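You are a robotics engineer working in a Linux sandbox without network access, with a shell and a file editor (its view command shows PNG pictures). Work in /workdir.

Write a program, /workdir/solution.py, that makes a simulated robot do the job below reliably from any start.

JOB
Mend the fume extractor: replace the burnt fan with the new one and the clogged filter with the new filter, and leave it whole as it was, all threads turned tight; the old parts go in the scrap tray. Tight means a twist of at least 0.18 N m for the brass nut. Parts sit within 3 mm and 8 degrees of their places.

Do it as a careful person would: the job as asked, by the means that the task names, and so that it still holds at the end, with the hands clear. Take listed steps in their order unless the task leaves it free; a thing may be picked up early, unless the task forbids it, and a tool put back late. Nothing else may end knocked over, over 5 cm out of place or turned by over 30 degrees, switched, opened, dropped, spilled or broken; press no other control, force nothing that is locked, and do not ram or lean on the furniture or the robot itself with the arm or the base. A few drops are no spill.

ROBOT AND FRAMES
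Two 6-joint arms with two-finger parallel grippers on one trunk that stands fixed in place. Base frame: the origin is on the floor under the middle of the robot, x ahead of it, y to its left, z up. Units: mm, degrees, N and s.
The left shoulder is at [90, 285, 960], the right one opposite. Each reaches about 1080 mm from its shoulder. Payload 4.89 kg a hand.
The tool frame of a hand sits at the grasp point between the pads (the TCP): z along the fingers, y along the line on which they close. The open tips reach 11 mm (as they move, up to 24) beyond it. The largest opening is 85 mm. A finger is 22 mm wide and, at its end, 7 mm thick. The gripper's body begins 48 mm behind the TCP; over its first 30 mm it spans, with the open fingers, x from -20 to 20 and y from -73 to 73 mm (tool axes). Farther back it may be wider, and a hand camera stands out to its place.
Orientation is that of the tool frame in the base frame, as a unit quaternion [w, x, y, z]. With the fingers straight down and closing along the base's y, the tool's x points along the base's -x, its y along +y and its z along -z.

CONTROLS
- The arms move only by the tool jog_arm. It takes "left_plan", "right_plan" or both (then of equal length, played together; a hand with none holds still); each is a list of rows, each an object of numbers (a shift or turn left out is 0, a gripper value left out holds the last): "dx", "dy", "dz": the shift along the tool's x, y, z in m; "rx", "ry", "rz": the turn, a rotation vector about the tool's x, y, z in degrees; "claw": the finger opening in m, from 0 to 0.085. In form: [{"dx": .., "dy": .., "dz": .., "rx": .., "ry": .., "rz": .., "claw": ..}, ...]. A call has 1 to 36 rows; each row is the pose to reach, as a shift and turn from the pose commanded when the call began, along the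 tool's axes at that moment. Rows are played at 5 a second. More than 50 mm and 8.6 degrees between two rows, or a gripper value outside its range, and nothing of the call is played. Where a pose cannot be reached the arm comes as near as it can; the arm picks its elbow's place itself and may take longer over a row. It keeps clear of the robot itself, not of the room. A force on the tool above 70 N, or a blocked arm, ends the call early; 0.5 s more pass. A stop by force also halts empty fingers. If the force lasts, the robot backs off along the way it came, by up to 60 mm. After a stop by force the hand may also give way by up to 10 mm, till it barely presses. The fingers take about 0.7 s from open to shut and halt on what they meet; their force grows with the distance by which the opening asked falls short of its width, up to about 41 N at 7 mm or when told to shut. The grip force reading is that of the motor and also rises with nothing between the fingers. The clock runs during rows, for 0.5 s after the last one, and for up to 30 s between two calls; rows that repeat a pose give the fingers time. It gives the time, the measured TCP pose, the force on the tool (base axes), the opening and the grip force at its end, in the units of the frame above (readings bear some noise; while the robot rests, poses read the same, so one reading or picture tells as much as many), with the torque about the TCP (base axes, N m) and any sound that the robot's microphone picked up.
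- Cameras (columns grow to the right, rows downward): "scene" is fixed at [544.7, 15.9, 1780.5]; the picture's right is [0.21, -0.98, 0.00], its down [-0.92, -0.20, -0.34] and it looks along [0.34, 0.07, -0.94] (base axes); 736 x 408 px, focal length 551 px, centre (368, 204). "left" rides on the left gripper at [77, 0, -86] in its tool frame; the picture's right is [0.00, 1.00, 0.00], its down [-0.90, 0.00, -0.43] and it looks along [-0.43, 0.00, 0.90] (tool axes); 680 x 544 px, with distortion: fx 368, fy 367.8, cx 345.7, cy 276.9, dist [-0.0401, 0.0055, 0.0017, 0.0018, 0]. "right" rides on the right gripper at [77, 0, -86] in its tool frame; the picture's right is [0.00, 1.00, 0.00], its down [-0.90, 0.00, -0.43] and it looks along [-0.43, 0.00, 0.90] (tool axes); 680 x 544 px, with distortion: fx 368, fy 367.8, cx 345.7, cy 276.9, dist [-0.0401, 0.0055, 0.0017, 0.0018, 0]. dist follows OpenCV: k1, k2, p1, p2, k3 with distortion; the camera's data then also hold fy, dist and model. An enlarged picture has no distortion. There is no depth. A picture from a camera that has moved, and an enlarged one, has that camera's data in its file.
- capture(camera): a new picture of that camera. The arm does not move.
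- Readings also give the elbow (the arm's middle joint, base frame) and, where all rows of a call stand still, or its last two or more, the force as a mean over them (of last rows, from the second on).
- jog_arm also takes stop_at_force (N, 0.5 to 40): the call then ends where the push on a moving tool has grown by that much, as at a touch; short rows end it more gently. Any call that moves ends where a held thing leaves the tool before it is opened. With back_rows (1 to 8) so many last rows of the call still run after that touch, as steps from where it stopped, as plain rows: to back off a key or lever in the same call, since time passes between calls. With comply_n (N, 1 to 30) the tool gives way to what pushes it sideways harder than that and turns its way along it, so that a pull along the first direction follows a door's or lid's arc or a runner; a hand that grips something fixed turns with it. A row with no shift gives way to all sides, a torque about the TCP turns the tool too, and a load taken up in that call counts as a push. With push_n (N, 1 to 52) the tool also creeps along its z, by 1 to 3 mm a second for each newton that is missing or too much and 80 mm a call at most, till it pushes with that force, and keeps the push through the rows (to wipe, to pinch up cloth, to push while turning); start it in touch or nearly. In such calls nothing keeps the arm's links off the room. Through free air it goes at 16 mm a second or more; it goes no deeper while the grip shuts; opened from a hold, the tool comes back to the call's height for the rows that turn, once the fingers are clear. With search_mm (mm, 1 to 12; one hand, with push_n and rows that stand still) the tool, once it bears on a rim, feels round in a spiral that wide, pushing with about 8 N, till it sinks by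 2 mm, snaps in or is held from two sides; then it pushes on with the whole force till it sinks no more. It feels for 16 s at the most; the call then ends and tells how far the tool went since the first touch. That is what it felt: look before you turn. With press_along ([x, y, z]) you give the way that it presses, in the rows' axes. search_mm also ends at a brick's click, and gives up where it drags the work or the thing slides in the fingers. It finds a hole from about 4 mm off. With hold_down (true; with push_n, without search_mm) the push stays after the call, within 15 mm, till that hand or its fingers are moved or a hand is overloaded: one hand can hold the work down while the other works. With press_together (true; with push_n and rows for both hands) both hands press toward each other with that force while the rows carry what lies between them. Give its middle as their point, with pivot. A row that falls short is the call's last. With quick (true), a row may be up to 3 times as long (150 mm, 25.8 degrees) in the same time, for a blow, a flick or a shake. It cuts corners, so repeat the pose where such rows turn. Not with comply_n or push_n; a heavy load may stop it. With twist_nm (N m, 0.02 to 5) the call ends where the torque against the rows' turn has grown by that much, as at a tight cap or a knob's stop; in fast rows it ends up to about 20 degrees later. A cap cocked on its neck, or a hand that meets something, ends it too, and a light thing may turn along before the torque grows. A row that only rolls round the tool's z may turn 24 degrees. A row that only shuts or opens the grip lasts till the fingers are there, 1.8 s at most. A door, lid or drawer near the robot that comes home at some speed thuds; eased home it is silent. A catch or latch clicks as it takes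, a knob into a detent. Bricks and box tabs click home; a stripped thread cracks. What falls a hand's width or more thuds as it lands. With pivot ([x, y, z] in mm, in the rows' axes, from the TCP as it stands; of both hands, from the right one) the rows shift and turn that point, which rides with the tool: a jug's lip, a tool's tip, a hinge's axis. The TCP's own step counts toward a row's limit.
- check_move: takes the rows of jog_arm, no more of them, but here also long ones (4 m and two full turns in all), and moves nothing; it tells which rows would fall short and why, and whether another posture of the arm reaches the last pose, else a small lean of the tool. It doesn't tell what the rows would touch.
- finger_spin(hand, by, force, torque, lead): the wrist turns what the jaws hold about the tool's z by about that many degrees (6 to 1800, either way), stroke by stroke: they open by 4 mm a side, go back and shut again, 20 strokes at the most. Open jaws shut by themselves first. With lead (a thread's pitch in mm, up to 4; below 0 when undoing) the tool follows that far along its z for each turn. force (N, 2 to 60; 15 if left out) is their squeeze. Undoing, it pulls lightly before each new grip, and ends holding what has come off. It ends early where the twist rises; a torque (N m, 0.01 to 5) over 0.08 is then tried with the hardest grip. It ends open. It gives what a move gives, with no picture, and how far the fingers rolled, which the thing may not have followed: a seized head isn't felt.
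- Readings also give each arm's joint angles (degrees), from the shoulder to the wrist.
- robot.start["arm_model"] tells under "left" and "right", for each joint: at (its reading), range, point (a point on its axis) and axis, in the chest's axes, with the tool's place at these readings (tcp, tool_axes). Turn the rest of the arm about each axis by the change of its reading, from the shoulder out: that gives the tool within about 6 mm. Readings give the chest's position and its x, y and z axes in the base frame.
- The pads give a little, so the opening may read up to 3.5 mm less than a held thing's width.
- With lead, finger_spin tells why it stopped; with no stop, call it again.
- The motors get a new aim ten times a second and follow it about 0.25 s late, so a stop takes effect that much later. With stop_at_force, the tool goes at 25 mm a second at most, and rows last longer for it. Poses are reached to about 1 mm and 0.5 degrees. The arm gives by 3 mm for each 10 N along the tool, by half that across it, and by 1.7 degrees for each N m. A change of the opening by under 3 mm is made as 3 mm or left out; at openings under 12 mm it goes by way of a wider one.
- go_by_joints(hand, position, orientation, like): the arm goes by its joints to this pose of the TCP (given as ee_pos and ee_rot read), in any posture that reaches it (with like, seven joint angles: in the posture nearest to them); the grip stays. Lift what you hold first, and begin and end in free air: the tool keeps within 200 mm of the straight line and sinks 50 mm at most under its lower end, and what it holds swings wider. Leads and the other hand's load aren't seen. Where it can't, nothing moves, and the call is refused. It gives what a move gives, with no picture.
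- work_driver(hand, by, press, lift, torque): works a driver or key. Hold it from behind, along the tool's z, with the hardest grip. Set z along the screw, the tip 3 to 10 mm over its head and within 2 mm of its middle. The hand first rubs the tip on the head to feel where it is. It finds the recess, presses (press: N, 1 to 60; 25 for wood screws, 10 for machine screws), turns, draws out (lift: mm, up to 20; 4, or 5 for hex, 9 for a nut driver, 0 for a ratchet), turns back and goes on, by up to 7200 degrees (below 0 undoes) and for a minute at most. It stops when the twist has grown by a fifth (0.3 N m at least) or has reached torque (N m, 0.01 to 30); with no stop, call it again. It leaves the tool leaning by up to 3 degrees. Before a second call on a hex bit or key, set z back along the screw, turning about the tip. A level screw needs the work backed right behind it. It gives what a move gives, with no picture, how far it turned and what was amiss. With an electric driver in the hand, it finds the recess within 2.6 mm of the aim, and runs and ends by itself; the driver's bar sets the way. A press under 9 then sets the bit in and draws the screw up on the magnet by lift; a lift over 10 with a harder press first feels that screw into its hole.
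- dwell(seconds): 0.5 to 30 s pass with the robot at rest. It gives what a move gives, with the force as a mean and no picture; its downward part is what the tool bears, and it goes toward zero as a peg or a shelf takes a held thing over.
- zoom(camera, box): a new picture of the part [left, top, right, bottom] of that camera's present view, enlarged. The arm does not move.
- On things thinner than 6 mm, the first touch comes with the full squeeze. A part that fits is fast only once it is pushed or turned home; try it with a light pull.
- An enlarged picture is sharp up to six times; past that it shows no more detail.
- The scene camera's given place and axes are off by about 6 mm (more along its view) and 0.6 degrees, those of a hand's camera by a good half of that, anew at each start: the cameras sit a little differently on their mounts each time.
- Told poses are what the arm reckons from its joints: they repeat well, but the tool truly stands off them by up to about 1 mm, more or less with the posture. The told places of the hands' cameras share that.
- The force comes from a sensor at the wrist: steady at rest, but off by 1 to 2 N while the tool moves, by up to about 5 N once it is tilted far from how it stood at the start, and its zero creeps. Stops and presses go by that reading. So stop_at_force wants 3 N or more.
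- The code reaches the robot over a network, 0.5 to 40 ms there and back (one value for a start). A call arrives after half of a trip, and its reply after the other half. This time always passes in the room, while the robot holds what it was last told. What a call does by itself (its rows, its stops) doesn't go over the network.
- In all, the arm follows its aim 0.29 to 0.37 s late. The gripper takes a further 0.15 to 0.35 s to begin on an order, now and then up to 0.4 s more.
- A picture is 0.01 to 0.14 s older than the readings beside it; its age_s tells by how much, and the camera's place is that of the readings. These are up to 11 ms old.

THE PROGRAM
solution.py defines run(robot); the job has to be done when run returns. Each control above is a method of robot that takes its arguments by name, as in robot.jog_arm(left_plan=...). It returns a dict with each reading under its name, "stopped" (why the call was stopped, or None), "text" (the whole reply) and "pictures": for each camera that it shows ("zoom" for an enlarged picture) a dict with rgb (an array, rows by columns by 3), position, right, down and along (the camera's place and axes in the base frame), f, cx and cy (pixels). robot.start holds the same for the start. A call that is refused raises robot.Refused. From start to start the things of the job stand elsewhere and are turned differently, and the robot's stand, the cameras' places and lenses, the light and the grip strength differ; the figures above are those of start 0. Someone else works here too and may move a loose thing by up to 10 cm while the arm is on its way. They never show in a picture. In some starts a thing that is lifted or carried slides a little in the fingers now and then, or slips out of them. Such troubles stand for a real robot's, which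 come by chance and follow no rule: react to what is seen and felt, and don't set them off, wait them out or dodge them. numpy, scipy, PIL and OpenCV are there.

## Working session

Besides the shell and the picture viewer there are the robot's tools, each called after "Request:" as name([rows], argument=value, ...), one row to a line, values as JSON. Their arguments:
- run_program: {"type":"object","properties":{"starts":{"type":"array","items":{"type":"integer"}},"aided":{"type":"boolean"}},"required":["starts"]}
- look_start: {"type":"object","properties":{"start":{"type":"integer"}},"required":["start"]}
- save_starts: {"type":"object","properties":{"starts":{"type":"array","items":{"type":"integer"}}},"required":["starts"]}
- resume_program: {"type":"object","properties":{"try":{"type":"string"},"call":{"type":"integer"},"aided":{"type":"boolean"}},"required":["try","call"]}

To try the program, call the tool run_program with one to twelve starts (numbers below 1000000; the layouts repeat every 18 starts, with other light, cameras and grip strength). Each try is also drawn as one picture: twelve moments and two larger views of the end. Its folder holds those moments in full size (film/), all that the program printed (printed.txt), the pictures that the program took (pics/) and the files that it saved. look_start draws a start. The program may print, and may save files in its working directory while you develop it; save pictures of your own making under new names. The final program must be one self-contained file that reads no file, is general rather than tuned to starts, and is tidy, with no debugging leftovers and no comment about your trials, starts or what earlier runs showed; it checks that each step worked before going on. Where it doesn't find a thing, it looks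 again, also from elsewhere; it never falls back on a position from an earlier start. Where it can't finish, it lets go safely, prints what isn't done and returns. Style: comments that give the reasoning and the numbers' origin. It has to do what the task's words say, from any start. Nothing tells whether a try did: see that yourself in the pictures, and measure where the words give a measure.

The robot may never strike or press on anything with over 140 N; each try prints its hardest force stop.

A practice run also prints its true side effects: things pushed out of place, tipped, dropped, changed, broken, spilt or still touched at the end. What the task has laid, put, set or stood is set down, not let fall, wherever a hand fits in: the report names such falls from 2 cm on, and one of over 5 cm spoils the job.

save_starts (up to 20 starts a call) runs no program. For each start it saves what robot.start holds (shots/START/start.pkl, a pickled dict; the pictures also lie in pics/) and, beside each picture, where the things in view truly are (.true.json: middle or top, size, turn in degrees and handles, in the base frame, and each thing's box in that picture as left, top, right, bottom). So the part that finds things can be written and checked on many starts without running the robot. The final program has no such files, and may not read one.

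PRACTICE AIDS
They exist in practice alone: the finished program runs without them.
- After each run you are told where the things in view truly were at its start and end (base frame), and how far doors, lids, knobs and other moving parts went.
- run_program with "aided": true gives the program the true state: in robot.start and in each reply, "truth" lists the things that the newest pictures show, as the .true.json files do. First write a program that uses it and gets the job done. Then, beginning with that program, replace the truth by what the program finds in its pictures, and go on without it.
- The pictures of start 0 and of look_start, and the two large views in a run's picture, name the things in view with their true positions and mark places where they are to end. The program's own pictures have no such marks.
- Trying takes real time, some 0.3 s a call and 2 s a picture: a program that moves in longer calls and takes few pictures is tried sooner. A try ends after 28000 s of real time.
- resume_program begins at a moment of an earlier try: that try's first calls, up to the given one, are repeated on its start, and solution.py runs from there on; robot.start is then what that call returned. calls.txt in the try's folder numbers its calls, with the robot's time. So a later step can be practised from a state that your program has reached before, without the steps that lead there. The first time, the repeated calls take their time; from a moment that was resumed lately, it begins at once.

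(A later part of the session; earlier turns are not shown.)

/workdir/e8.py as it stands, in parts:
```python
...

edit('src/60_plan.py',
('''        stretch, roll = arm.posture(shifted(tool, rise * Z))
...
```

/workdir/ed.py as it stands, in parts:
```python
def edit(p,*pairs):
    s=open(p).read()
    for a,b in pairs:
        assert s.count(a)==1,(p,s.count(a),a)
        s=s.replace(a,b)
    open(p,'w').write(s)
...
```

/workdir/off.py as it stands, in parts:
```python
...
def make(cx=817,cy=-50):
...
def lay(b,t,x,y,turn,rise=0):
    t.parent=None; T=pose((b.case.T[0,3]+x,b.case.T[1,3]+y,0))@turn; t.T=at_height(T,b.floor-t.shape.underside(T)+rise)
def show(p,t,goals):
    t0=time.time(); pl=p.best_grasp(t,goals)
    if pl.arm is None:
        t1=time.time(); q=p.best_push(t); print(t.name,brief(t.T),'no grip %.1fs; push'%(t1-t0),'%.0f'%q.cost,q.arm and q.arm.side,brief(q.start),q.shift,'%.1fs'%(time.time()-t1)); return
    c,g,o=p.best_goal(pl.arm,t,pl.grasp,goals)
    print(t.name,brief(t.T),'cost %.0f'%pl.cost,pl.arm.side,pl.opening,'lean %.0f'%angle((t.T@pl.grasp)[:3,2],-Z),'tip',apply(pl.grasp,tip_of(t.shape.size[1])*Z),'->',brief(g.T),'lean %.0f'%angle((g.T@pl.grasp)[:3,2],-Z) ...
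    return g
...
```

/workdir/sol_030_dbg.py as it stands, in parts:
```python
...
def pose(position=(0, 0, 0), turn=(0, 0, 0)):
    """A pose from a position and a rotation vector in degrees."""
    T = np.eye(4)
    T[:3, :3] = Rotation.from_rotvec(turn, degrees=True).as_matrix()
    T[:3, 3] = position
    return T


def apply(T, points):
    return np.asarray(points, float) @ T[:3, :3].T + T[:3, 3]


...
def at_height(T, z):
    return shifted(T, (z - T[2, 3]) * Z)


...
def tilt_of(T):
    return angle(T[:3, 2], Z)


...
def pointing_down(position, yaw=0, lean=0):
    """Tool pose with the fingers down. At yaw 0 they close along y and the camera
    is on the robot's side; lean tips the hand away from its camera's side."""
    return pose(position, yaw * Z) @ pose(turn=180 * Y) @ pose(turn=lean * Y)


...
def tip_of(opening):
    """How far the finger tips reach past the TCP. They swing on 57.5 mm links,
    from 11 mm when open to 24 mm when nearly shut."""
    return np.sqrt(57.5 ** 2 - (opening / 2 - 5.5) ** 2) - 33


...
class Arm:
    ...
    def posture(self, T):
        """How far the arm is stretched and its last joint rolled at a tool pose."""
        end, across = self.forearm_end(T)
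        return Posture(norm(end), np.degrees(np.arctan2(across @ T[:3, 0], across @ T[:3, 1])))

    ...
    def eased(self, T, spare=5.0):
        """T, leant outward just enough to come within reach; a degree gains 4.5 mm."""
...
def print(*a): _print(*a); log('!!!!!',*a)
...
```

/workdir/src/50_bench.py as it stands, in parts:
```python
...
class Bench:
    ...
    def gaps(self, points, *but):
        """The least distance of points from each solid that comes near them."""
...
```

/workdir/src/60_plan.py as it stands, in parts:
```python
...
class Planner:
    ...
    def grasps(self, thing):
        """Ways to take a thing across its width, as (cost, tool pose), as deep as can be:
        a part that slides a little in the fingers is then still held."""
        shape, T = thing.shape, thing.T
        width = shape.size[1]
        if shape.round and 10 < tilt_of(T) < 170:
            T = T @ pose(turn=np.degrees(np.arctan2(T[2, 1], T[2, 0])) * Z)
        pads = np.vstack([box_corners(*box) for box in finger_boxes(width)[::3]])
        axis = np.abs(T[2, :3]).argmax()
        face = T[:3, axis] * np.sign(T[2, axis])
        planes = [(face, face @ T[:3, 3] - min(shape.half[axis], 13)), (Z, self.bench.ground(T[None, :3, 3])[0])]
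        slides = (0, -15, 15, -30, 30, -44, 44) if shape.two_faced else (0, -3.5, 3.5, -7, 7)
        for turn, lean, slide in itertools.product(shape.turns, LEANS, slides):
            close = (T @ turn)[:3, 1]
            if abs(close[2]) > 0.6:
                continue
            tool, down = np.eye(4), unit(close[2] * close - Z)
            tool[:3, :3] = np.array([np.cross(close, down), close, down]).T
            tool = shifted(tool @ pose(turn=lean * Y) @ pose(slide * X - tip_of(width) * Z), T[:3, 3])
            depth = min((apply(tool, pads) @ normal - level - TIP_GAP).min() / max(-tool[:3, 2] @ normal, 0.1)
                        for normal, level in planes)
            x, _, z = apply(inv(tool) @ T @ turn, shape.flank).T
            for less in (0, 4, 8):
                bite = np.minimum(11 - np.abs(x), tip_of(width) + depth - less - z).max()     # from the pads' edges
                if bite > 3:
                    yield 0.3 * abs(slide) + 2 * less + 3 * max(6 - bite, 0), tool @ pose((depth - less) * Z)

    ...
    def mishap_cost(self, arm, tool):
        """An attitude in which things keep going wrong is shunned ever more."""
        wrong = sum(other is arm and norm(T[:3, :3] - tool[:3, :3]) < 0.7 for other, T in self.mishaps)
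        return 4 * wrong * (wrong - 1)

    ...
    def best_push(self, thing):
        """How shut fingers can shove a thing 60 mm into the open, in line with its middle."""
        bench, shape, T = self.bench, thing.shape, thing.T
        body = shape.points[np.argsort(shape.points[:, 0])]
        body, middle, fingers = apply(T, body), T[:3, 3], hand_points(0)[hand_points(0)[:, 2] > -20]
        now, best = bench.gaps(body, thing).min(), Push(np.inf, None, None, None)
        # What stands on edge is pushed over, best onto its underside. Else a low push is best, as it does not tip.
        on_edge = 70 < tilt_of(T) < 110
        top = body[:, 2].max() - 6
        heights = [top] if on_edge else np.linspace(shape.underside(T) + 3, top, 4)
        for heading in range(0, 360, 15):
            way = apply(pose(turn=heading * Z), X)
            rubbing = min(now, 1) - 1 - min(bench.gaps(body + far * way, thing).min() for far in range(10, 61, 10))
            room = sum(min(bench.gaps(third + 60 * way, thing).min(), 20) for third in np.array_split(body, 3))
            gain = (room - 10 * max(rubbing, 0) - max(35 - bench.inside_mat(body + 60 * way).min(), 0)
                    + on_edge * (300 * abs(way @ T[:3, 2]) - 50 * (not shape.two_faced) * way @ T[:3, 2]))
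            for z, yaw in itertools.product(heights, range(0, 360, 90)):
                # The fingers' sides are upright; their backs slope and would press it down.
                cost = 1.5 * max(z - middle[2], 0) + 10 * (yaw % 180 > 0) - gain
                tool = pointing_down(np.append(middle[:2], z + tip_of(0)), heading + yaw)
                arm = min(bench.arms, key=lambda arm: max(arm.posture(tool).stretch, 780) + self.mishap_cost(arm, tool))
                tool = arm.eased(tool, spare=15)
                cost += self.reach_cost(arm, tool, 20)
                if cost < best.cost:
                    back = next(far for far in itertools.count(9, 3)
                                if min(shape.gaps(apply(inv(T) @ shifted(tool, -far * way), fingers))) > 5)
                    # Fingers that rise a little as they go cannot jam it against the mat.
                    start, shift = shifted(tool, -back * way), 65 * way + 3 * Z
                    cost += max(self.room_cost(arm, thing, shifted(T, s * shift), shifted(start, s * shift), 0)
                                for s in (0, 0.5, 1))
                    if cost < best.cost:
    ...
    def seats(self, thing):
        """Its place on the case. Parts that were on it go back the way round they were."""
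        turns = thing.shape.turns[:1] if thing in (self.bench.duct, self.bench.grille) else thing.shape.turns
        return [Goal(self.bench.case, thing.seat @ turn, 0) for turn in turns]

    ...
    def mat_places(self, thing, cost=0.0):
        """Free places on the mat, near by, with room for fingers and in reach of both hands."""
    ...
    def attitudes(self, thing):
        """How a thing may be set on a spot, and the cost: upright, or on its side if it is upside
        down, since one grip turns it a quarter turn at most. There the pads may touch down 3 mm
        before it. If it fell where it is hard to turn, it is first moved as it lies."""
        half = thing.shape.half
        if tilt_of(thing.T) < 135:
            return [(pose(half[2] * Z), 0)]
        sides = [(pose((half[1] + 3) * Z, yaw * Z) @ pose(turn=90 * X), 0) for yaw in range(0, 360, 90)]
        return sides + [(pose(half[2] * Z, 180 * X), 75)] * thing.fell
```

```bash
cd /workdir && cat src/70_job.py
```

```text
# ----------------------------------------------------------------------------
# The job.
# ----------------------------------------------------------------------------

PITCH = 1.0                 # mm, of the M6 studs
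TWISTS = 0.3, 0.25, 0.22    # N m, over the 0.18 asked; the lower ones are for pads that slip sooner
NUT_DOWN = 2.5              # mm over its seat; a picture tells a nut's height to about 1.5
GRAZING = 66                # degrees off a face's normal, from where its edges run together in a picture
IN_HAND = np.array([1, 0.3, 1, 0.1, 1, 0.1])    # flat pads leave two shifts and one turn open
UP_DOWN = np.array([0.1, 0.1, 1, 1e-3, 1e-3, 1e-3])


class Job:
    def __init__(self, robot):
        self.bench = Bench(robot)
        self.planner = Planner(self.bench)

    # --- What holds ---

    def off_seat(self, thing):
        """How far a part is from its place on the case: sideways, upward, and in degrees."""
        T = thing.shape.alike(inv(self.bench.case.T @ thing.seat) @ thing.T, np.eye(4))
        return norm(T[:2, 3]), T[2, 3], tilt_of(T) if thing in self.bench.nuts else norm(turn_of(T))

    def seated(self, thing):
        """In its place; for a nut, on its stud as far as the thread's start, 6 mm over its seat."""
        aside, above, turned = self.off_seat(thing)
        return aside < 2.5 and -2.5 < above < (9 if thing in self.bench.nuts else 1.8) and turned < 5

    def on_a_stud(self, nut):
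        x, y, z = (inv(self.bench.case.T) @ nut.T)[:3, 3]
        return np.hypot(abs(x) - STUD_SPAN, y) < 3 and 80 < z < 96 and tilt_of(nut.T) < 10

    def in_tray(self, thing):
        corners = apply(inv(self.bench.tray.T) @ thing.T, thing.shape.corners)
        return (np.abs(corners[:, :2]) < self.bench.tray.shape.half[:2]).all() and corners[:, 2].min() < -4

    def on_mat(self, thing):
        corners = apply(thing.T, thing.shape.corners)
        return (abs(corners[:, 2].min() - self.bench.floor) < 3 and tilt_of(thing.T) < 5
                and self.bench.inside_mat(corners).min() > 0 and not self.in_tray(thing))

    # --- Looking before acting ---

    def miss(self, thing):
        thing.lost = True
        raise Setback(f"the {thing.name} is not where it was")

    def expect(self, thing, view, ways=LEVEL):
        if not (view and self.bench.track(thing, view, ways)):
            self.miss(thing)

    def check_place(self, thing, view):
        """Bring a lying thing's pose up to date, and first that of the case if it is on it."""
        if thing.parent is self.bench.case:
            self.expect(self.bench.case, view)
        if thing.parent is self.bench.case and thing in self.bench.nuts:
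            x, _, z = thing.local[:3, 3]
            thing.local = pose((np.sign(x) * STUD_SPAN, 0, z))
            self.expect(thing, view, UP_DOWN)
        else:
            self.expect(thing, view)

    def check_from(self, arm, thing):
        """The same with a hand that is at the thing. Leaning far to its camera's side, a hand
        sees too little; then the fingers' opening has to tell."""
        if angle(thing.T[:3, 3] - (arm.T @ arm.mount)[:3, 3], -Z) < GRAZING:
            self.check_place(thing, arm.look())

    def check_grip(self, arm, view):
        """Measure how the held thing sits in the fingers; it may have slid toward their tips.
        Tells whether it shows well enough for that."""
        thing = arm.held
        if angle(thing.local[:3, 2], arm.mount[:3, 3] - thing.local[:3, 3]) > GRAZING:
            return False
        # A nut is too small to show its distance, so it is taken to be where it was gripped, sideways.
        ways = np.array([0.08, 0.3, 1, 0.1, 0.2, 1e-3]) if thing.shape.round else IN_HAND
        seeds = np.concatenate([scattered(shifted(thing.local, slid * Z), 1.5, 2, ways, 200) for slid in (0, 4, 8, 12)])
        fit = search(thing.shape, seeds, [view.from_tool()], ways)
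        if not good(fit):
            seeds = scattered(thing.local, thing.shape.reach / 4, 18, IN_HAND, 6000)
            fit = search(thing.shape, seeds, [view.from_tool()], IN_HAND)
        if good(fit):
            thing.local = thing.shape.alike(fit.T, thing.local)
        return good(fit)

    # --- Taking ---

    def pick(self, thing, goals):
        """Take a thing so that it can reach one of its goals."""
        bench = self.bench
        for _ in range(3):
            plan = self.planner.best_grasp(thing, goals())
            if plan.arm is None:
                self.shove(thing)
                thing.lost = True
                raise Setback(f"no grip on the {thing.name} was free")
            arm, before = plan.arm, thing.T
            bench.use(arm)
            up = way_out(thing.T @ plan.grasp)
            bench.travel(arm, arm.eased(shifted(thing.T @ plan.grasp, 38 * up)), plan.opening)
            self.check_from(arm, thing)
            if distance(before, thing.T) < 3:
                break
        self.straddle(arm, thing, plan.grasp, up)
        arm.grip(0)
        if not -4.5 < arm.opening - thing.shape.size[1] < 2.5:
            arm.grip(plan.opening + 4)
            thing.lost = True
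            raise Setback(f"the fingers shut on something else than the {thing.name}")
        rise = self.planner.rise_to_clear(thing, thing.T) + 6 if thing.parent is bench.case else 15
        arm.hold(thing)
        self.lift(arm, rise)

    def shove(self, thing):
        """Push a thing away from what keeps the fingers from it."""
        _, arm, start, shift = self.planner.best_push(thing)
        if arm:
            self.bench.use(arm)
            self.bench.travel(arm, arm.eased(shifted(start, 45 * Z)), 0)
            if arm.go(arm.eased(start), step=5, guard=5):
                if not arm.go(arm.eased(shifted(start, shift)), step=5, guard=5):
                    arm.go(arm.eased(shifted(start, shift + Z)), step=5, guard=5)
                arm.go(shifted(arm.aim, -6 * unit(shift)), step=5)
            arm.go(arm.eased(shifted(arm.aim, 45 * Z)), step=10)

    def straddle(self, arm, thing, grasp, up):
        """Lower the open fingers round a thing, and look once more that it is still there."""
        for heights in ((28, 12, 6, 2), (2,)):
            aim = arm.creep(arm.eased(thing.T @ grasp), up, heights)
            if aim is None or not arm.go(aim, step=5, guard=5):
                thing.lost = True
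                raise Setback(f"the fingers touched something beside the {thing.name}")
            self.check_from(arm, thing)
            if distance(arm.T, thing.T @ grasp) < 1.0:
                return

    def lift(self, arm, rise):
        """Straight up, and gently: the case weighs only about 6 N."""
        if not arm.go(arm.eased(shifted(arm.aim, rise * Z)), step=5, guard=6):
            raise Setback(f"the {arm.held.name} catches as it is lifted")
        self.check_grip(arm, arm.look())

    def reach_for_nut(self, nut):
        """Set open fingers round a nut on its stud, their axis on the stud's."""
        bench = self.bench
        # The tips end 4 mm under the nut's middle: past the head, yet clear of the grille.
        position = nut.T[:3, 3] + (tip_of(26) - 4) * Z
        arm = min(bench.arms, key=lambda arm: max(arm.posture(pointing_down(position + 8 * Z)).stretch, 790)
                  + 3 * (arm is not bench.active))
        bench.use(arm)
        roll = arm.posture(arm.aim).roll
        yaw = arm.posture(pointing_down(position)).roll - np.clip(roll, -150, 150)
        # The hand rises with the nut, up to 4 mm in one go, and must stay in reach.
        tool = shifted(arm.eased(pointing_down(position + 4 * Z, yaw), spare=4), -4 * Z)
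        tool = shifted(tool, (position - (tip_of(26) - 7) * Z - apply(tool, (tip_of(26) - 7) * Z)) * (1, 1, 0))
        grasp = inv(nut.T) @ tool
        if distance(arm.T, tool) > 10:
            bench.travel(arm, arm.eased(shifted(tool, 32 * Z)), 38)
            self.check_place(nut, arm.look())
            self.straddle(arm, nut, grasp, Z)
        else:
            arm.go(tool, opening=38)
            self.check_place(nut, arm.look())
            aim = arm.creep(nut.T @ grasp, Z, (5, 2.5))
            if aim is None or not arm.go(aim, step=5, guard=5):
                raise Setback(f"the fingers touched something beside the {nut.name}")
        return arm

    def unscrew(self, nut):
        """Turn a nut till it comes off; a call of finger_spin makes two or three turns."""
        for _ in range(8):
            arm = self.reach_for_nut(nut)
            in_hand = inv(arm.T) @ nut.T
            text = arm.spin(by=-1800, force=30, lead=-PITCH)
            if "come off" in text and arm.opening > 20:
                arm.hold(nut)
                nut.local = in_hand
                arm.grip(0)
                return self.lift(arm, max(self.planner.rise_to_clear(nut, nut.T), 0) + 5)
            arm.grip(38)
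            self.check_place(nut, arm.look())
        raise GiveUp(f"the {nut.name} does not come off")

    # --- Putting ---

    def put(self, arm, goals):
        """Bring the held thing to the best of the goals and let go of it there."""
        thing = arm.held
        _, goal, opening = self.planner.best_goal(arm, thing, inv(thing.local), goals)
        if goal is None:
            raise Setback(f"the {thing.name} cannot be put anywhere as it is held")
        if goal.parent is self.bench.case:
            self.fit_on(arm, goal)
        else:
            self.set_down(arm, goal)
        self.release(arm, opening, goal.parent)
        if angle(arm.T[:3, 2], -Z) < 30:
            self.check_place(thing, arm.look())
        else:
            thing.lost = True
            self.find_lost()

    def release(self, arm, opening, parent=None):
        arm.let_go().rest_on(parent)
        arm.grip(opening)
        arm.go(arm.eased(shifted(arm.aim, 25 * way_out(arm.aim))), step=10)

    def set_down(self, arm, goal):
        """Lower the held thing till it bears on the mat or the tray's floor."""
        thing = arm.held
        self.bench.carry_low(arm, arm.eased(shifted(goal.T, 30 * Z) @ inv(thing.local)))
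        view = arm.look()
        self.check_grip(arm, view)
        if goal.parent and not self.bench.tray_in_place(view):
            self.miss(goal.parent)
        tool = goal.T @ inv(thing.local)
        arm.go(shifted(tool, 26 * Z), step=10)
        # Whatever the picture said, the touch comes before the finger tips are 6 mm too deep.
        tips = apply(tool, hand_points(round(arm.opening)))[:, 2].min() - thing.shape.underside(goal.T)
        touched = not arm.go(shifted(tool, -(6 + max(tips, 3)) * Z), step=4, guard=4)
        self.check_grip(arm, arm.look())
        if not touched or thing.T[2, 3] > goal.T[2, 3] + 5:
            arm.go(shifted(arm.aim, 25 * Z), step=10)
            raise Setback(f"the {thing.name} did not come to rest where it should")
        thing.T, thing.fell = shifted(goal.T, (thing.T - goal.T)[:3, 3] * (1, 1, 0)), False

    def fit_on(self, arm, goal):
        """Thread the held part onto its studs or pins; the holes leave about a millimetre.

        One picture shows both the part and the case, so the arm's own errors drop out."""
        thing, bench = arm.held, self.bench
        entry = self.planner.rise_to_clear(thing, goal.T)
        for attempt in range(7):
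            bench.travel(arm, arm.eased(shifted(goal.T, (entry + 13) * Z) @ inv(thing.local)))
            view = arm.look()
            if not self.check_grip(arm, view):
                raise Setback(f"the {thing.name} does not show in the fingers")
            self.expect(bench.case, view)
            # After two misses, feel 0.8 mm round the measured place.
            aside = apply(pose(turn=144 * attempt * Z), 0.8 * X) * (attempt > 1)
            aim = arm.creep(arm.eased(shifted(goal.T, entry * Z + aside) @ inv(thing.local)), Z, (9, 6, 3))
            if aim is not None:
                # A nut sinks only as far as the thread's start, 6 mm over its seat.
                depth = entry + (-3 if thing in bench.nuts else 3.5)
                arm.go(shifted(aim, -depth * Z), step=3, guard=9)
                view = arm.look()
                measured = self.check_grip(arm, view)
                bench.track(bench.case, view)
                if measured and self.seated(thing):
                    return
            self.lift(arm, max(self.planner.rise_to_clear(thing, thing.T), 0) + 6)
        raise Setback(f"the {thing.name} does not go on")

    def tighten(self, nut):
        """Run a nut down and turn it tight. It is tight when it is down and a fresh grip
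        meets the full twist again at once: within 15 degrees, the thread's last 0.1 N m."""
        twists, was_stiff = list(TWISTS), False
        for _ in range(12):
            arm = self.reach_for_nut(nut)
            # Pads that slip on a seated nut walk the case, so they turn little more than is left.
            before = self.off_seat(nut)[1]
            by = float(np.clip(360 * before / PITCH + 180, 360, 1800))
            stiff = "torque asked" in arm.spin(by=by, force=15, lead=PITCH, torque=twists[0])
            rolled = abs(arm.reply["fingers rolled"])
            arm.grip(38)
            self.check_place(nut, arm.look())
            above = self.off_seat(nut)[1]
            if stiff and was_stiff and rolled < 15:
                if above < NUT_DOWN:
                    return
                self.unscrew(nut)
                raise Setback(f"the {nut.name} went stiff before it was down")
            if not stiff and above < NUT_DOWN and before - above < 0.3 * PITCH * rolled / 360:
                twists = twists[1:] or twists
            was_stiff = stiff
        raise GiveUp(f"the {nut.name} does not come tight")

    # --- Mending mishaps ---

    def on_studs(self, thing):
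        return self.off_seat(thing)[0] < 4 and self.planner.rise_to_clear(thing, thing.T) > 1

    def unload(self, arm):
        """Set down what the hand holds by feel alone: back on the studs if it is on them,
        else on the mat, or failing that where it was taken from."""
        bench, thing = self.bench, arm.held
        opening = round(thing.shape.size[1]) + 10
        if not self.on_studs(thing):
            goal = self.planner.best_goal(arm, thing, inv(thing.local), self.planner.mat_places(thing))[1]
            bench.travel(arm, arm.eased(shifted(goal.T @ inv(thing.local) if goal else arm.took_at, 50 * Z)))
        arm.go(at_height(arm.aim, bench.floor + 12), step=4, guard=4)
        self.release(arm, opening)
        thing.lost = True

    def find_lost(self):
        bench = self.bench
        for thing in bench.things:
            if thing.lost:
                bench.hunt(thing)
                if thing.seat is not None and (self.seated(thing) or thing in bench.nuts and self.on_a_stud(thing)):
                    thing.rest_on(bench.case)

    def recover(self, again):
        """After a setback: empty the hand and find what is missing. When it comes again,
        something else may have been moved into the way, so all things are looked at."""
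        bench, arm = self.bench, self.bench.active
        if arm and arm.held:
            if not self.on_studs(arm.held) and (bench.case.lost or bench.tray.lost):
                self.find_lost()
                if not again:
                    return      # only the goal had moved; the load is carried on to it
            self.unload(arm)
        elif arm:
            if arm.opening < 15:
                arm.grip(20)
            arm.go(arm.eased(shifted(arm.aim, 25 * way_out(arm.aim))), step=10)
        if bench.surveyed:
            self.find_lost()
            if again:
                bench.review()

    def insist(self, step):
        """Do a step, and after each setback mend what went wrong and do it again."""
        self.planner.mishaps.clear()
        for attempt in range(12):
            try:
                if attempt:
                    self.recover(again=attempt > 1)
                return step()
            except (Setback, self.bench.robot.Refused) as setback:
                print(f"Trying again: {setback}.")
                self.planner.mishaps += [(arm, arm.aim) for arm in self.bench.arms if arm is self.bench.active]
        raise GiveUp("it went wrong twelve times")

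    def abandon(self):
        """Leave the work with empty hands, as far as the arms still obey."""
        bench = self.bench
        with contextlib.suppress(Setback, bench.robot.Refused):
            if bench.carrier():
                self.unload(bench.carrier())
            self.clear_hands()

    # --- The steps. Each can be repeated, and does only what is still to do. ---

    def bring(self, thing, goals):
        """Carry a thing to one of its goals, or to the mat where one grip cannot do it."""
        def either():
            return goals(thing) + self.planner.mat_places(thing, cost=30)

        if not self.bench.carrier():
            if thing in self.bench.nuts and self.on_a_stud(thing):
                self.unscrew(thing)
            else:
                self.pick(thing, either)
        self.put(self.bench.carrier(), either())

    def move_until(self, done, thing, goals):
        for _ in range(4):
            if done(thing):
                return
            self.bring(thing, goals)
        raise Setback(f"the {thing.name} is not there yet")

    def park(self, thing):
        self.move_until(self.on_mat, thing, self.planner.mat_places)

    def scrap(self, thing):
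        """A part that fell into the tray is set down properly, if the fingers can get round it."""
        places = self.planner.tray_places
        if thing.fell and self.in_tray(thing) and self.planner.best_grasp(thing, places(thing)).arm:
            self.bring(thing, places)
        self.move_until(self.in_tray, thing, places)

    def fit(self, thing):
        self.move_until(self.seated, thing, self.planner.seats)

    def screw_on(self, nut):
        self.fit(nut)
        self.tighten(nut)

    def check_scrap(self):
        """Someone may have moved the tray or what is in it since."""
        bench = self.bench
        for thing in (bench.old_filter, bench.old_fan):
            self.scrap(thing)
        view = bench.look_at(bench.tray.T[:3, 3], 280)
        for thing in (bench.tray, bench.old_filter, bench.old_fan):
            self.expect(thing, view)
            if thing is not bench.tray and not self.in_tray(thing):
                raise Setback(f"the {thing.name} is out of the tray")

    def clear_hands(self):
        for arm in self.bench.arms:
            self.bench.withdraw(arm)

    def steps(self):
        """Take the stack apart from the top, and build it up again as the poster shows it."""
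        bench = self.bench
        first, second = bench.nuts
        moves = [("take off", self.park, first), ("take off", self.park, second),
                 ("take off", self.park, bench.grille), ("scrap", self.scrap, bench.old_filter),
                 ("take off", self.park, bench.duct), ("scrap", self.scrap, bench.old_fan),
                 ("put on", self.fit, bench.new_fan), ("put on", self.fit, bench.duct),
                 ("put on", self.fit, bench.new_filter), ("put on", self.fit, bench.grille),
                 ("screw on", self.screw_on, first), ("screw on", self.screw_on, second)]
        return [("find the parts", bench.survey),
                *((f"{verb} the {thing.name}", functools.partial(move, thing)) for verb, move, thing in moves),
                ("check the scrap tray", self.check_scrap), ("clear the hands", self.clear_hands)]


def run(robot):
    job = Job(robot)
    steps = job.steps()
    for k, (_, step) in enumerate(steps):
        try:
            job.insist(step)
        except GiveUp as reason:
            job.abandon()
            print(f"Stopped, since {reason}. Not done: {', '.join(name for name, _ in steps[k:])}.")
            return
    print("The extractor is mended.")
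```

```bash
cd /workdir && cat off.py && cat t8.py && cat ed.py && cat flip.py | head -80
```

```text
# offline bench for planner tests
import glob,pickle,time,sys
for f in sorted(glob.glob('/workdir/src/*.py')): exec(open(f).read())
np.set_printoptions(precision=1,suppress=True,linewidth=200)
def brief(T): return 'None' if T is None else '%s y%.1f t%.1f'%(T[:3,3],yaw_of(T),tilt_of(T))
class R:
    start=pickle.load(open(sorted(glob.glob('/workdir/shots/*/start.pkl'))[0],'rb'))
def make(cx=817,cy=-50):
    job=Job(R); b=job.bench; b.floor=762
    b.case.T=pose((cx,cy,780),-90*Z)
    for t in b.stack: t.lost=False
    b.tray.T=pose((cx+20,cy-270,774),-90*Z); b.new_filter.T=pose((cx+32,cy+181,770),-90*Z); b.new_fan.T=pose((cx-90,cy+296,772),-90*Z)
    steps=np.arange(-130,131)*CELL; b.mat_corner=np.array([cx,cy])+steps[0]
    g=np.stack(np.meshgrid(steps,steps,indexing='ij'),-1)
    b.mat=(-box_distance(g,(-165,-410),(95,410))).astype('f4'); b.surveyed=True
    return job,b,job.planner
def lay(b,t,x,y,turn,rise=0):
    t.parent=None; T=pose((b.case.T[0,3]+x,b.case.T[1,3]+y,0))@turn; t.T=at_height(T,b.floor-t.shape.underside(T)+rise)
def show(p,t,goals):
    t0=time.time(); pl=p.best_grasp(t,goals)
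    if pl.arm is None:
        t1=time.time(); q=p.best_push(t); print(t.name,brief(t.T),'no grip %.1fs; push'%(t1-t0),'%.0f'%q.cost,q.arm and q.arm.side,brief(q.start),q.shift,'%.1fs'%(time.time()-t1)); return
    c,g,o=p.best_goal(pl.arm,t,pl.grasp,goals)
    print(t.name,brief(t.T),'cost %.0f'%pl.cost,pl.arm.side,pl.opening,'lean %.0f'%angle((t.T@pl.grasp)[:3,2],-Z),'tip',apply(pl.grasp,tip_of(t.shape.size[1])*Z),'->',brief(g.T),'lean %.0f'%angle((g.T@pl.grasp)[:3,2],-Z),'%.1fs'%(time.time()-t0))
    return g
if __name__=='__main__':
  for c in ((817,-50),(867,50),(667,100)):
    job,b,p=make(*c); print(c)
    for n in b.nuts:
        g=show(p,n,p.mat_places(n)); n.parent=None; n.T=g.T
    for t in (b.grille,b.old_filter,b.duct,b.old_fan):
        g=show(p,t,p.mat_places(t) if t in (b.grille,b.duct) else p.tray_places(t)+p.mat_places(t,30)); t.parent=None; t.T=g.T
    job,b,p=make(*c); n=b.nuts[0]
    for tilt in (180,90,45):
        lay(b,n,-100,20,pose(turn=30*Z)@pose(turn=tilt*X)); show(p,n,p.mat_places(n))
    for tilt in (180,90):
        lay(b,b.new_fan,-100,-120,pose(turn=30*Z)@pose(turn=tilt*X)); show(p,b.new_fan,p.mat_places(b.new_fan))
    job,b,p=make(*c); t=b.grille
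    lay(b,t,-48-19,10,pose(turn=-90*Z)@pose(turn=47*X)); print(b.gaps(apply(t.T,t.shape.points),t).min()); show(p,t,p.mat_places(t))
    lay(b,t,-48-31,10,pose(turn=-90*Z)); show(p,t,p.mat_places(t))
    lay(b,t,-48-60,10,pose(turn=-90*Z)@pose(turn=90*X)); show(p,t,p.mat_places(t))
    T=pose((700,0,775),20*Z)@pose(turn=90*X); print(T[:3,2],[-pointing_down(T[:3,3],yaw_of(T)+90*s,45*s)[:3,2]*10 for s in (-1,1)])
from off import *
for c in ((817,-50),(717,0)):
    job,b,p=make(*c); n=b.nuts[0]
    for x,y,t in ((75,460,0),(110,120,0),(125,-120,0),(125,120,180),(125,120,45),(109,120,45)):
        lay(b,n,x,y,pose(turn=t*X),-12); n.fell=True
        g=show(p,n,p.seats(n)+p.mat_places(n,30))
def edit(p,*pairs):
    s=open(p).read()
    for a,b in pairs:
        assert s.count(a)==1,(p,s.count(a),a)
        s=s.replace(a,b)
    open(p,'w').write(s)
def between(p,a,b):
    s=open(p).read(); i=s.index(a); return s[i:s.index(b,i)]


# ---- development only: awkward places on purpose ----
DROP=0
def _run(robot):
    job=Job(robot); b=job.bench; p=job.planner
    def only(thing,goals):
        def step():
            if not b.carrier(): job.pick(thing,goals)
            job.put(b.carrier(),goals())
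        job.insist(step)
    def front(x,y,z): # rel. to the case, robot's axes
        return np.array([b.case.T[0,3]+x,b.case.T[1,3]+y,b.floor+z])
    def mend(thing,what):
        log('>>>>> test',what); thing.lost=True
        job.insist(job.find_lost); job.insist(functools.partial(job.park,thing)); b.hunt(thing); log('>>>>> done',what)
    def flip(thing,y):
        h=thing.shape.half
        spots=lambda:{tuple(g.T[:2,3].round()) for g in p.mat_places(thing)}
        only(thing,lambda:[Goal(None,pose((*s,b.floor+h[1]+3),yaw*Z)@pose(turn=90*X)@e,0) for s in spots() for yaw in(0,180) for e in thing.shape.turns])
        b.hunt(thing)
        for _ in range(3):
            if 45<tilt_of(thing.T)<135:
                try: job.pick(thing,lambda:[Goal(None,pose((*s,b.floor+h[2]+2),yaw*Z)@pose(turn=180*X),0) for s in spots() for yaw in range(0,360,30)]); job.put(b.carrier(),[Goal(None,pose((*s,b.floor+h[2]+2),yaw*Z)@pose(turn=180*X),0) for s in spots() for yaw in range(0,360,30)])
                except Setback as e: log('>>>>> setup',e); job.recover(False)
        mend(thing,'upside down '+thing.name)
    def drop(thing,x,y,z,tilt=0):
        job.insist(lambda:job.pick(thing,lambda:p.mat_places(thing))); arm=b.carrier()
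        Ts=[pose(front(x,y,z),tilt*Y)@pose(turn=yaw*Z)@inv(thing.local) for yaw in(90,-90)]
        T=min(Ts,key=lambda T:abs(arm.posture(T).roll)); b.travel(arm,T); arm.let_go(); arm.grip(thing.shape.size[1]+14); arm.go(shifted(arm.aim,40*Z))
    job.insist(b.survey); mode=int(robot.start['pictures']['scene']['rgb'].sum())%2
    try:
        job.insist(functools.partial(job.park,b.nuts[0]))
        flip(b.nuts[0],-30)
        f=b.new_filter
        drop(f,-62,10,112); mend(f,'leaning')
        drop(f,-80,-10,60); mend(f,'close')
        drop(f,-95,0,62,-75); mend(f,'edge')
    except GiveUp as e: print('GAVE UP',e)
```

```bash
cd /workdir && cp -r src src_032 && cat > t10.py <<'E'
from off import *
job,b,p=make(817,-50); n=b.nuts[0]
b.nuts[1].parent=None; lay(b,b.nuts[1],-100,-200,np.eye(4))
for x,y,yaw,tilt in ((2,61,20,90),(2,61,200,90),(2,61,160,90),(0,66,0,90),(0,66,180,90),(0,70,90,90),(0,70,0,0),(0,70,0,180),(0,68,0,45),(0,68,180,45),(42,10,0,0),(-42,10,0,0),(-42,10,0,180),(-36,10,90,90),(-36,10,-90,90),(10,45,0,0),(-20,50,0,0)):
    lay(b,n,x,y,pose(turn=yaw*Z)@pose(turn=tilt*X),36); n.fell=True
    print((x,y,yaw,tilt),'gap %.1f'%b.gaps(apply(n.T,n.shape.points),n).min(),end=' ')
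    g=show(p,n,p.seats(n)+p.mat_places(n,30))
E
python t10.py
```

```text
(2, 61, 20, 90) gap -2.6 first nut [819.  11. 811.] y20.0 t90.0 no grip 2.9s; push inf None None None 1.0s
(2, 61, 200, 90) gap 0.9 first nut [819.  11. 811.] y-160.0 t90.0 no grip 2.8s; push inf None None None 1.0s
(2, 61, 160, 90) gap 0.9 first nut [819.  11. 811.] y160.0 t90.0 no grip 2.8s; push inf None None None 1.0s
(0, 66, 0, 90) gap 1.4 first nut [817.  16. 811.] y0.0 t90.0 no grip 3.0s; push inf None None None 1.0s
(0, 66, 180, 90) gap 1.4 first nut [817.  16. 811.] y180.0 t90.0 cost 73 left 38 lean 35 tip [-0.  -4.5  5.4] -> [817.  -95.  865.5] y120.0 t0.0 lean 55 3.5s
(0, 70, 90, 90) gap 1.4 first nut [817.  20. 811.] y90.0 t90.0 no grip 1.5s; push -325 left [847.   20.  840.8] y90.0 t180.0 [-65.   0.   3.] 0.4s
(0, 70, 0, 0) gap 0.0 first nut [817.   20.  806.1] y0.0 t0.0 cost 25 left 38 lean 10 tip [-0.   3.  -3.4] -> [817.  -95.  865.5] y30.0 t0.0 lean 10 8.9s
(0, 70, 0, 180) gap 0.0 first nut [817.   20.  805.5] y0.0 t180.0 cost 139 left 38 lean 55 tip [ 0.   6.9 -3.7] -> [742. 115. 778.] y-0.0 t90.0 lean 35 4.2s
(0, 68, 0, 45) gap 0.6 first nut [817.   18.  808.3] y0.0 t45.0 no grip 8.7s; push inf None None None 3.5s
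(0, 68, 180, 45) gap 0.6 first nut [817.   18.  808.3] y180.0 t45.0 cost 45 left 38 lean 35 tip [-0.   0.   0.2] -> [817.  -95.  865.5] y60.0 t0.0 lean 10 3.7s
(42, 10, 0, 0) gap 0.0 first nut [859.  -40.  806.1] y0.0 t0.0 cost 33 right 38 lean 5 tip [ 3.5  0.  -0.4] -> [817.  -95.  865.5] y0.0 t0.0 lean 5 7.2s
(-42, 10, 0, 0) gap 0.0 first nut [775.  -40.  806.1] y0.0 t0.0 cost 22 right 38 lean 10 tip [-3.   0.  -3.4] -> [817.  -95.  865.5] y0.0 t0.0 lean 10 7.1s
(-42, 10, 0, 180) gap 0.0 first nut [775.  -40.  805.5] y0.0 t180.0 cost 140 left 38 lean 5 tip [-6.6 -0.   4.3] -> [742.  115.  769.5] y0.0 t180.0 lean 5 4.3s
(-36, 10, 90, 90) gap 1.4 first nut [781. -40. 811.] y90.0 t90.0 no grip 1.5s; push inf None None None 1.0s
(-36, 10, -90, 90) gap 1.0 first nut [781. -40. 811.] y-90.0 t90.0 cost 76 left 38 lean 35 tip [ 0.  -4.5  5.4] -> [817.  -95.  865.5] y0.0 t0.0 lean 55 2.0s
(10, 45, 0, 0) gap -1.4 first nut [827.   -5.  806.1] y0.0 t0.0 no grip 11.4s; push inf None None None 3.8s
(-20, 50, 0, 0) gap 0.0 first nut [797.    0.  806.1] y0.0 t0.0 no grip 12.2s; push inf None None None 3.9s
```

```bash
cd /workdir && python - <<'E'
from ed import *
edit('src/60_plan.py',
("else (0, -3.5, 3.5, -7, 7)\n","else (0, -3.5, 3.5, -7, 7, -10.5, 10.5, -13.5, 13.5)\n"),
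("""        half = thing.shape.half
        if tilt_of(thing.T) < 135:
            return [(pose(half[2] * Z), 0)]
        sides = [(pose((half[1] + 3) * Z, yaw * Z) @ pose(turn=90 * X), 0) for yaw in range(0, 360, 90)]
        return sides + [(pose(half[2] * Z, 180 * X), 75)] * thing.fell""",
"""        half, tilt = thing.shape.half, tilt_of(thing.T)
        sides = [pose((half[1] + 3) * Z, yaw * Z) @ pose(turn=90 * X) for yaw in range(0, 360, 90)]
        if tilt < 135:
            as_it_lies = thing.fell and tilt > 30 and not thing.shape.two_faced
            return [(pose(half[2] * Z), 0)] + [(T, 75) for T in sides] * as_it_lies
        return [(T, 0) for T in sides] + [(pose(half[2] * Z, 180 * X), 75)] * thing.fell"""))
E
sed -i 's/\* as_it_lies$/* int(as_it_lies)/' src/60_plan.py; python t10.py
```

```text
(2, 61, 20, 90) gap -2.6 first nut [819.  11. 811.] y20.0 t90.0 no grip 3.8s; push inf None None None 1.0s
(2, 61, 200, 90) gap 0.9 first nut [819.  11. 811.] y-160.0 t90.0 no grip 3.7s; push inf None None None 0.9s
(2, 61, 160, 90) gap 0.9 first nut [819.  11. 811.] y160.0 t90.0 no grip 3.9s; push inf None None None 1.0s
(0, 66, 0, 90) gap 1.4 first nut [817.  16. 811.] y0.0 t90.0 cost 137 left 38 lean 10 tip [-0.  -8.9 -5.5] -> [757.  85. 778.] y0.0 t90.0 lean 10 4.2s
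(0, 66, 180, 90) gap 1.4 first nut [817.  16. 811.] y180.0 t90.0 cost 73 left 38 lean 35 tip [-0.  -4.5  5.4] -> [817.  -95.  865.5] y120.0 t0.0 lean 55 5.2s
(0, 70, 90, 90) gap 1.4 first nut [817.  20. 811.] y90.0 t90.0 no grip 2.0s; push -325 left [847.   20.  840.8] y90.0 t180.0 [-65.   0.   3.] 0.4s
(0, 70, 0, 0) gap 0.0 first nut [817.   20.  806.1] y0.0 t0.0 cost 25 left 38 lean 10 tip [-0.   3.  -3.4] -> [817.  -95.  865.5] y30.0 t0.0 lean 10 8.3s
(0, 70, 0, 180) gap 0.0 first nut [817.   20.  805.5] y0.0 t180.0 cost 139 left 38 lean 55 tip [ 0.   6.9 -3.7] -> [742. 115. 778.] y-0.0 t90.0 lean 35 4.7s
(0, 68, 0, 45) gap 0.6 first nut [817.   18.  808.3] y0.0 t45.0 cost 158 left 38 lean 10 tip [-0.  -1.2 -9.4] -> [757.  85. 778.] y180.0 t90.0 lean 35 8.5s
(0, 68, 180, 45) gap 0.6 first nut [817.   18.  808.3] y180.0 t45.0 cost 45 left 38 lean 35 tip [-0.   0.   0.2] -> [817.  -95.  865.5] y60.0 t0.0 lean 10 4.1s
(42, 10, 0, 0) gap 0.0 first nut [859.  -40.  806.1] y0.0 t0.0 cost 33 right 38 lean 5 tip [ 3.5  0.  -0.4] -> [817.  -95.  865.5] y0.0 t0.0 lean 5 7.2s
(-42, 10, 0, 0) gap 0.0 first nut [775.  -40.  806.1] y0.0 t0.0 cost 22 right 38 lean 10 tip [-3.   0.  -3.4] -> [817.  -95.  865.5] y0.0 t0.0 lean 10 7.8s
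(-42, 10, 0, 180) gap 0.0 first nut [775.  -40.  805.5] y0.0 t180.0 cost 140 left 38 lean 5 tip [-6.6 -0.   4.3] -> [742.  115.  769.5] y0.0 t180.0 lean 5 5.4s
(-36, 10, 90, 90) gap 1.4 first nut [781. -40. 811.] y90.0 t90.0 cost 149 left 38 lean 10 tip [-0.  -8.9 -5.5] -> [757.  85. 778.] y90.0 t90.0 lean 10 2.5s
(-36, 10, -90, 90) gap 1.0 first nut [781. -40. 811.] y-90.0 t90.0 cost 76 left 38 lean 35 tip [ 0.  -4.5  5.4] -> [817.  -95.  865.5] y0.0 t0.0 lean 55 3.3s
(10, 45, 0, 0) gap -1.4 first nut [827.   -5.  806.1] y0.0 t0.0 no grip 11.9s; push inf None None None 3.6s
(-20, 50, 0, 0) gap 0.0 first nut [797.    0.  806.1] y0.0 t0.0 no grip 14.2s; push inf None None None 4.0s
```

```bash
cd /workdir && python - <<'E'
from ed import *
edit('src/60_plan.py',
('''into the open, in line with its middle."""''','''into the open, best in line with its middle."""'''),
("""            for z, yaw in itertools.product(heights, range(0, 360, 90)):
""","""            for aside, z, yaw in itertools.product((0, -15, 15), heights, range(0, 360, 90)):
"""),
("""10 * (yaw % 180 > 0) - gain
                tool = pointing_down(np.append(middle[:2], z + tip_of(0)), heading + yaw)
""","""10 * (yaw % 180 > 0) + 4 * abs(aside) - gain
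                tool = at_height(pointing_down(middle + aside * np.cross(Z, way), heading + yaw), z + tip_of(0))
"""),
("""                arm = min(bench.arms, key=lambda arm: max(arm.posture(tool).stretch, 780) + self.mishap_cost(arm, tool))
                tool = arm.eased(tool, spare=15)
""","""                arm = min(bench.arms, key=lambda arm: max(arm.posture(tool).stretch, 780) + self.mishap_cost(arm, tool))
                tool = arm.eased(tool, spare=15)
"""))
E
python t10.py; python off.py
```

```text
(2, 61, 20, 90) gap -2.6 first nut [819.  11. 811.] y20.0 t90.0 no grip 4.3s; push -114 left [851.9  17.7 840.8] y-105.0 t180.0 [-62.8  16.8   3. ] 1.8s
(2, 61, 200, 90) gap 0.9 first nut [819.  11. 811.] y-160.0 t90.0 no grip 4.4s; push -101 left [796.8  32.5 840.8] y75.0 t180.0 [ 62.8 -16.8   3. ] 2.4s
(2, 61, 160, 90) gap 0.9 first nut [819.  11. 811.] y160.0 t90.0 no grip 4.3s; push -70 left [841.2  32.5 840.8] y-75.0 t180.0 [-62.8 -16.8   3. ] 2.5s
(0, 66, 0, 90) gap 1.4 first nut [817.  16. 811.] y0.0 t90.0 cost 137 left 38 lean 10 tip [-0.  -8.9 -5.5] -> [757.  85. 778.] y0.0 t90.0 lean 10 4.8s
(0, 66, 180, 90) gap 1.4 first nut [817.  16. 811.] y180.0 t90.0 cost 73 left 38 lean 35 tip [-0.  -4.5  5.4] -> [817.  -95.  865.5] y120.0 t0.0 lean 55 5.9s
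(0, 70, 90, 90) gap 1.4 first nut [817.  20. 811.] y90.0 t90.0 no grip 2.3s; push -325 left [847.   20.  840.8] y90.0 t180.0 [-65.   0.   3.] 0.8s
(0, 70, 0, 0) gap 0.0 first nut [817.   20.  806.1] y0.0 t0.0 cost 25 left 38 lean 10 tip [-0.   3.  -3.4] -> [817.  -95.  865.5] y30.0 t0.0 lean 10 9.8s
(0, 70, 0, 180) gap 0.0 first nut [817.   20.  805.5] y0.0 t180.0 cost 139 left 38 lean 55 tip [ 0.   6.9 -3.7] -> [742. 115. 778.] y-0.0 t90.0 lean 35 5.9s
(0, 68, 0, 45) gap 0.6 first nut [817.   18.  808.3] y0.0 t45.0 cost 158 left 38 lean 10 tip [-0.  -1.2 -9.4] -> [757.  85. 778.] y180.0 t90.0 lean 35 11.0s
(0, 68, 180, 45) gap 0.6 first nut [817.   18.  808.3] y180.0 t45.0 cost 45 left 38 lean 35 tip [-0.   0.   0.2] -> [817.  -95.  865.5] y60.0 t0.0 lean 10 4.6s
(42, 10, 0, 0) gap 0.0 first nut [859.  -40.  806.1] y0.0 t0.0 cost 33 right 38 lean 5 tip [ 3.5  0.  -0.4] -> [817.  -95.  865.5] y0.0 t0.0 lean 5 6.7s
(-42, 10, 0, 0) gap 0.0 first nut [775.  -40.  806.1] y0.0 t0.0 cost 22 right 38 lean 10 tip [-3.   0.  -3.4] -> [817.  -95.  865.5] y0.0 t0.0 lean 10 7.9s
(-42, 10, 0, 180) gap 0.0 first nut [775.  -40.  805.5] y0.0 t180.0 cost 140 left 38 lean 5 tip [-6.6 -0.   4.3] -> [742.  115.  769.5] y0.0 t180.0 lean 5 6.7s
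(-36, 10, 90, 90) gap 1.4 first nut [781. -40. 811.] y90.0 t90.0 cost 149 left 38 lean 10 tip [-0.  -8.9 -5.5] -> [757.  85. 778.] y90.0 t90.0 lean 10 3.3s
(-36, 10, -90, 90) gap 1.0 first nut [781. -40. 811.] y-90.0 t90.0 cost 76 left 38 lean 35 tip [ 0.  -4.5  5.4] -> [817.  -95.  865.5] y0.0 t0.0 lean 55 4.1s
(10, 45, 0, 0) gap -1.4 first nut [827.   -5.  806.1] y0.0 t0.0 no grip 15.5s; push inf None None None 13.3s
(-20, 50, 0, 0) gap 0.0 first nut [797.    0.  806.1] y0.0 t0.0 no grip 16.7s; push inf None None None 13.1s
(817, -50)
first nut [817.  -95.  865.5] y-90.0 t0.0 cost 23 right 38 lean 0 tip [ 0.   0.  -5.3] -> [ 817.  -170.   769.5] y-90.0 t0.0 lean 0 1.5s
second nut [817.   -5.  865.5] y-90.0 t0.0 cost 25 left 38 lean 0 tip [ 0.   0.  -5.3] -> [772.   85.  769.5] y-90.0 t0.0 lean 0 1.8s
grille [817. -50. 853.] y-90.0 t0.0 cost 16 right 68 lean 0 tip [ 0.   0.  -2.8] -> [ 712. -170.  767.] y-90.0 t0.0 lean 0 0.2s
clogged filter [817. -50. 840.] y-90.0 t0.0 cost 22 right 68 lean 0 tip [ 0.   0.  -5.8] -> [ 837. -284.  774.] y-90.0 t0.0 lean 0 4.2s
duct [817. -50. 825.] y-90.0 t0.0 cost 13 right 68 lean 0 tip [ 0.   0.  -4.8] -> [712. -20. 769.] y-90.0 t0.0 lean 0 0.1s
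burnt fan [817. -50. 808.] y-90.0 t0.0 cost 17 right 62 lean 0 tip [ 0.   0.  -7.8] -> [ 837. -387.  776.] y-90.0 t0.0 lean 0 3.4s
first nut [717.  -30.  769.5] y30.0 t180.0 cost 93 right 38 lean 55 tip [ 0.   6.9 -3.7] -> [742. 115. 778.] y-0.0 t90.0 lean 35 9.7s
first nut [717. -30. 775.] y30.0 t90.0 no grip 5.3s; push -380 left [724.8 -59.  804.8] y-165.0 t180.0 [-16.8  62.8   3. ] 0.4s
first nut [717.  -30.  772.3] y30.0 t45.0 cost 68 left 38 lean 10 tip [-0.  -4.5  5.4] -> [712.   40.  769.5] y-30.0 t0.0 lean 55 9.9s
new fan [ 717. -170.  772.] y30.0 t180.0 cost 85 right 62 lean 35 tip [ 0.  -1.   1.5] -> [712. 145. 790.] y180.0 t90.0 lean 55 20.5s
new fan [ 717. -170.  787.] y30.0 t90.0 cost 61 right 62 lean 55 tip [-0.  -1.8 -2.6] -> [ 712. -185.  772.] y180.0 t0.0 lean 35 9.8s
0.36263160397152205
grille [750.  -40.  785.1] y-90.0 t47.0 no grip 0.0s; push -7 left [ 750.  -118.   800.9] y180.0 t180.0 [ 0. 65.  3.] 5.2s
grille [738. -40. 767.] y-90.0 t0.0 no grip 2.5s; push -16 left [ 738.  -118.   789.2] y180.0 t180.0 [ 0. 65.  3.] 4.7s
grille [709. -40. 790.] y-90.0 t90.0 no grip 0.0s; push -287 left [730.  -40.  834.2] y180.0 t180.0 [-65.   0.   3.] 0.2s
[ 0.3 -0.9  0. ] [array([-2.4,  6.6,  7.1]), array([-2.4,  6.6,  7.1])]
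(867, 50)
first nut [867.    5.  865.5] y-90.0 t0.0 cost 30 right 38 lean 5 tip [-0.3  0.2 -4.3] -> [867.  -70.  769.5] y-90.0 t0.0 lean 5 2.5s
second nut [867.   95.  865.5] y-90.0 t0.0 cost 25 left 38 lean 0 tip [ 0.   0.  -5.3] -> [822.  185.  769.5] y-90.0 t0.0 lean 0 0.9s
grille [867.  50. 853.] y-90.0 t0.0 cost 15 left 68 lean 0 tip [ 0.   0.  -2.8] -> [ 762. -115.  767.] y-90.0 t0.0 lean 0 0.1s
clogged filter [867.  50. 840.] y-90.0 t0.0 cost 41 right 68 lean 17 tip [-0.8  0.  -2.6] -> [ 887. -184.  774.] y-90.0 t0.0 lean 17 6.0s
duct [867.  50. 825.] y-90.0 t0.0 cost 15 left 68 lean 0 tip [ 0.   0.  -4.8] -> [762.  50. 769.] y-90.0 t0.0 lean 0 0.1s
burnt fan [867.  50. 808.] y-90.0 t0.0 cost 33 right 62 lean 10 tip [ 2.5  0.  -5.9] -> [ 887. -287.  776.] y-90.0 t0.0 lean 10 6.8s
first nut [767.   70.  769.5] y30.0 t180.0 cost 101 right 38 lean 45 tip [ 0.   7.4 -2.5] -> [762. -85. 778.] y-0.0 t90.0 lean 45 8.5s
first nut [767.  70. 775.] y30.0 t90.0 no grip 4.9s; push -380 left [774.8  41.  804.8] y-165.0 t180.0 [-16.8  62.8   3. ] 0.4s
first nut [767.   70.  772.3] y30.0 t45.0 cost 68 left 38 lean 10 tip [-0.  -4.5  5.4] -> [747.  125.  769.5] y-30.0 t0.0 lean 55 8.4s
new fan [767. -70. 772.] y30.0 t180.0 cost 88 right 62 lean 35 tip [ 0.  -1.   1.5] -> [762. -85. 790.] y180.0 t90.0 lean 55 19.2s
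new fan [767. -70. 787.] y30.0 t90.0 cost 59 right 62 lean 55 tip [ 0.  -1.8 -2.6] -> [762. -85. 772.] y180.0 t0.0 lean 35 10.5s
0.36263160397152205
grille [800.   60.  785.1] y-90.0 t47.0 no grip 0.0s; push -7 left [800.  -18.  800.9] y180.0 t180.0 [ 0. 65.  3.] 4.9s
grille [788.  60. 767.] y-90.0 t0.0 no grip 2.3s; push -16 left [788.  -18.  789.2] y180.0 t180.0 [ 0. 65.  3.] 4.5s
grille [759.  60. 790.] y-90.0 t90.0 no grip 0.0s; push -287 left [783.   60.  834.2] y180.0 t180.0 [-65.   0.   3.] 0.2s
[ 0.3 -0.9  0. ] [array([-2.4,  6.6,  7.1]), array([-2.4,  6.6,  7.1])]
(667, 100)
first nut [667.   55.  865.5] y-90.0 t0.0 cost 23 left 38 lean 0 tip [ 0.   0.  -5.3] -> [667.  -20.  769.5] y-90.0 t0.0 lean 0 2.3s
second nut [667.  145.  865.5] y-90.0 t0.0 cost 25 left 38 lean 0 tip [ 0.   0.  -5.3] -> [622.  235.  769.5] y-90.0 t0.0 lean 0 1.9s
grille [667. 100. 853.] y-90.0 t0.0 cost 12 right 68 lean 0 tip [ 0.   0.  -2.8] -> [562. -65. 767.] y-90.0 t0.0 lean 0 0.1s
clogged filter [667. 100. 840.] y-90.0 t0.0 cost 22 left 68 lean 0 tip [ 0.   0.  -5.8] -> [ 687. -134.  774.] y-90.0 t0.0 lean 0 6.6s
duct [667. 100. 825.] y-90.0 t0.0 cost 13 left 68 lean 0 tip [ 0.   0.  -4.8] -> [562. 100. 769.] y-90.0 t0.0 lean 0 0.1s
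burnt fan [667. 100. 808.] y-90.0 t0.0 cost 17 right 62 lean 0 tip [ 0.   0.  -7.8] -> [ 687. -237.  776.] y-90.0 t0.0 lean 0 4.2s
first nut [567.  120.  769.5] y30.0 t180.0 cost 93 right 38 lean 55 tip [ 0.   6.9 -3.7] -> [592. 265. 778.] y-0.0 t90.0 lean 35 10.1s
first nut [567. 120. 775.] y30.0 t90.0 no grip 5.6s; push -380 left [574.8  91.  804.8] y-165.0 t180.0 [-16.8  62.8   3. ] 0.4s
first nut [567.  120.  772.3] y30.0 t45.0 cost 68 left 38 lean 10 tip [-0.  -4.5  5.4] -> [562.  235.  769.5] y-30.0 t0.0 lean 55 13.7s
new fan [567. -20. 772.] y30.0 t180.0 cost 85 left 62 lean 35 tip [ 0.  -1.   1.5] -> [607. 250. 790.] y0.0 t90.0 lean 55 23.2s
new fan [567. -20. 787.] y30.0 t90.0 cost 59 right 62 lean 55 tip [-0.  -1.8 -2.6] -> [562. -35. 772.] y180.0 t0.0 lean 35 12.1s
0.36263160397152205
grille [600.  110.  785.1] y-90.0 t47.0 no grip 0.0s; push -7 left [600.   32.  800.9] y180.0 t180.0 [ 0. 65.  3.] 4.5s
grille [588. 110. 767.] y-90.0 t0.0 no grip 2.6s; push -16 left [588.   32.  789.2] y180.0 t180.0 [ 0. 65.  3.] 4.7s
grille [559. 110. 790.] y-90.0 t90.0 no grip 0.0s; push -287 left [583.  110.  834.2] y180.0 t180.0 [-65.   0.   3.] 0.2s
[ 0.3 -0.9  0. ] [array([-2.4,  6.6,  7.1]), array([-2.4,  6.6,  7.1])]
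```

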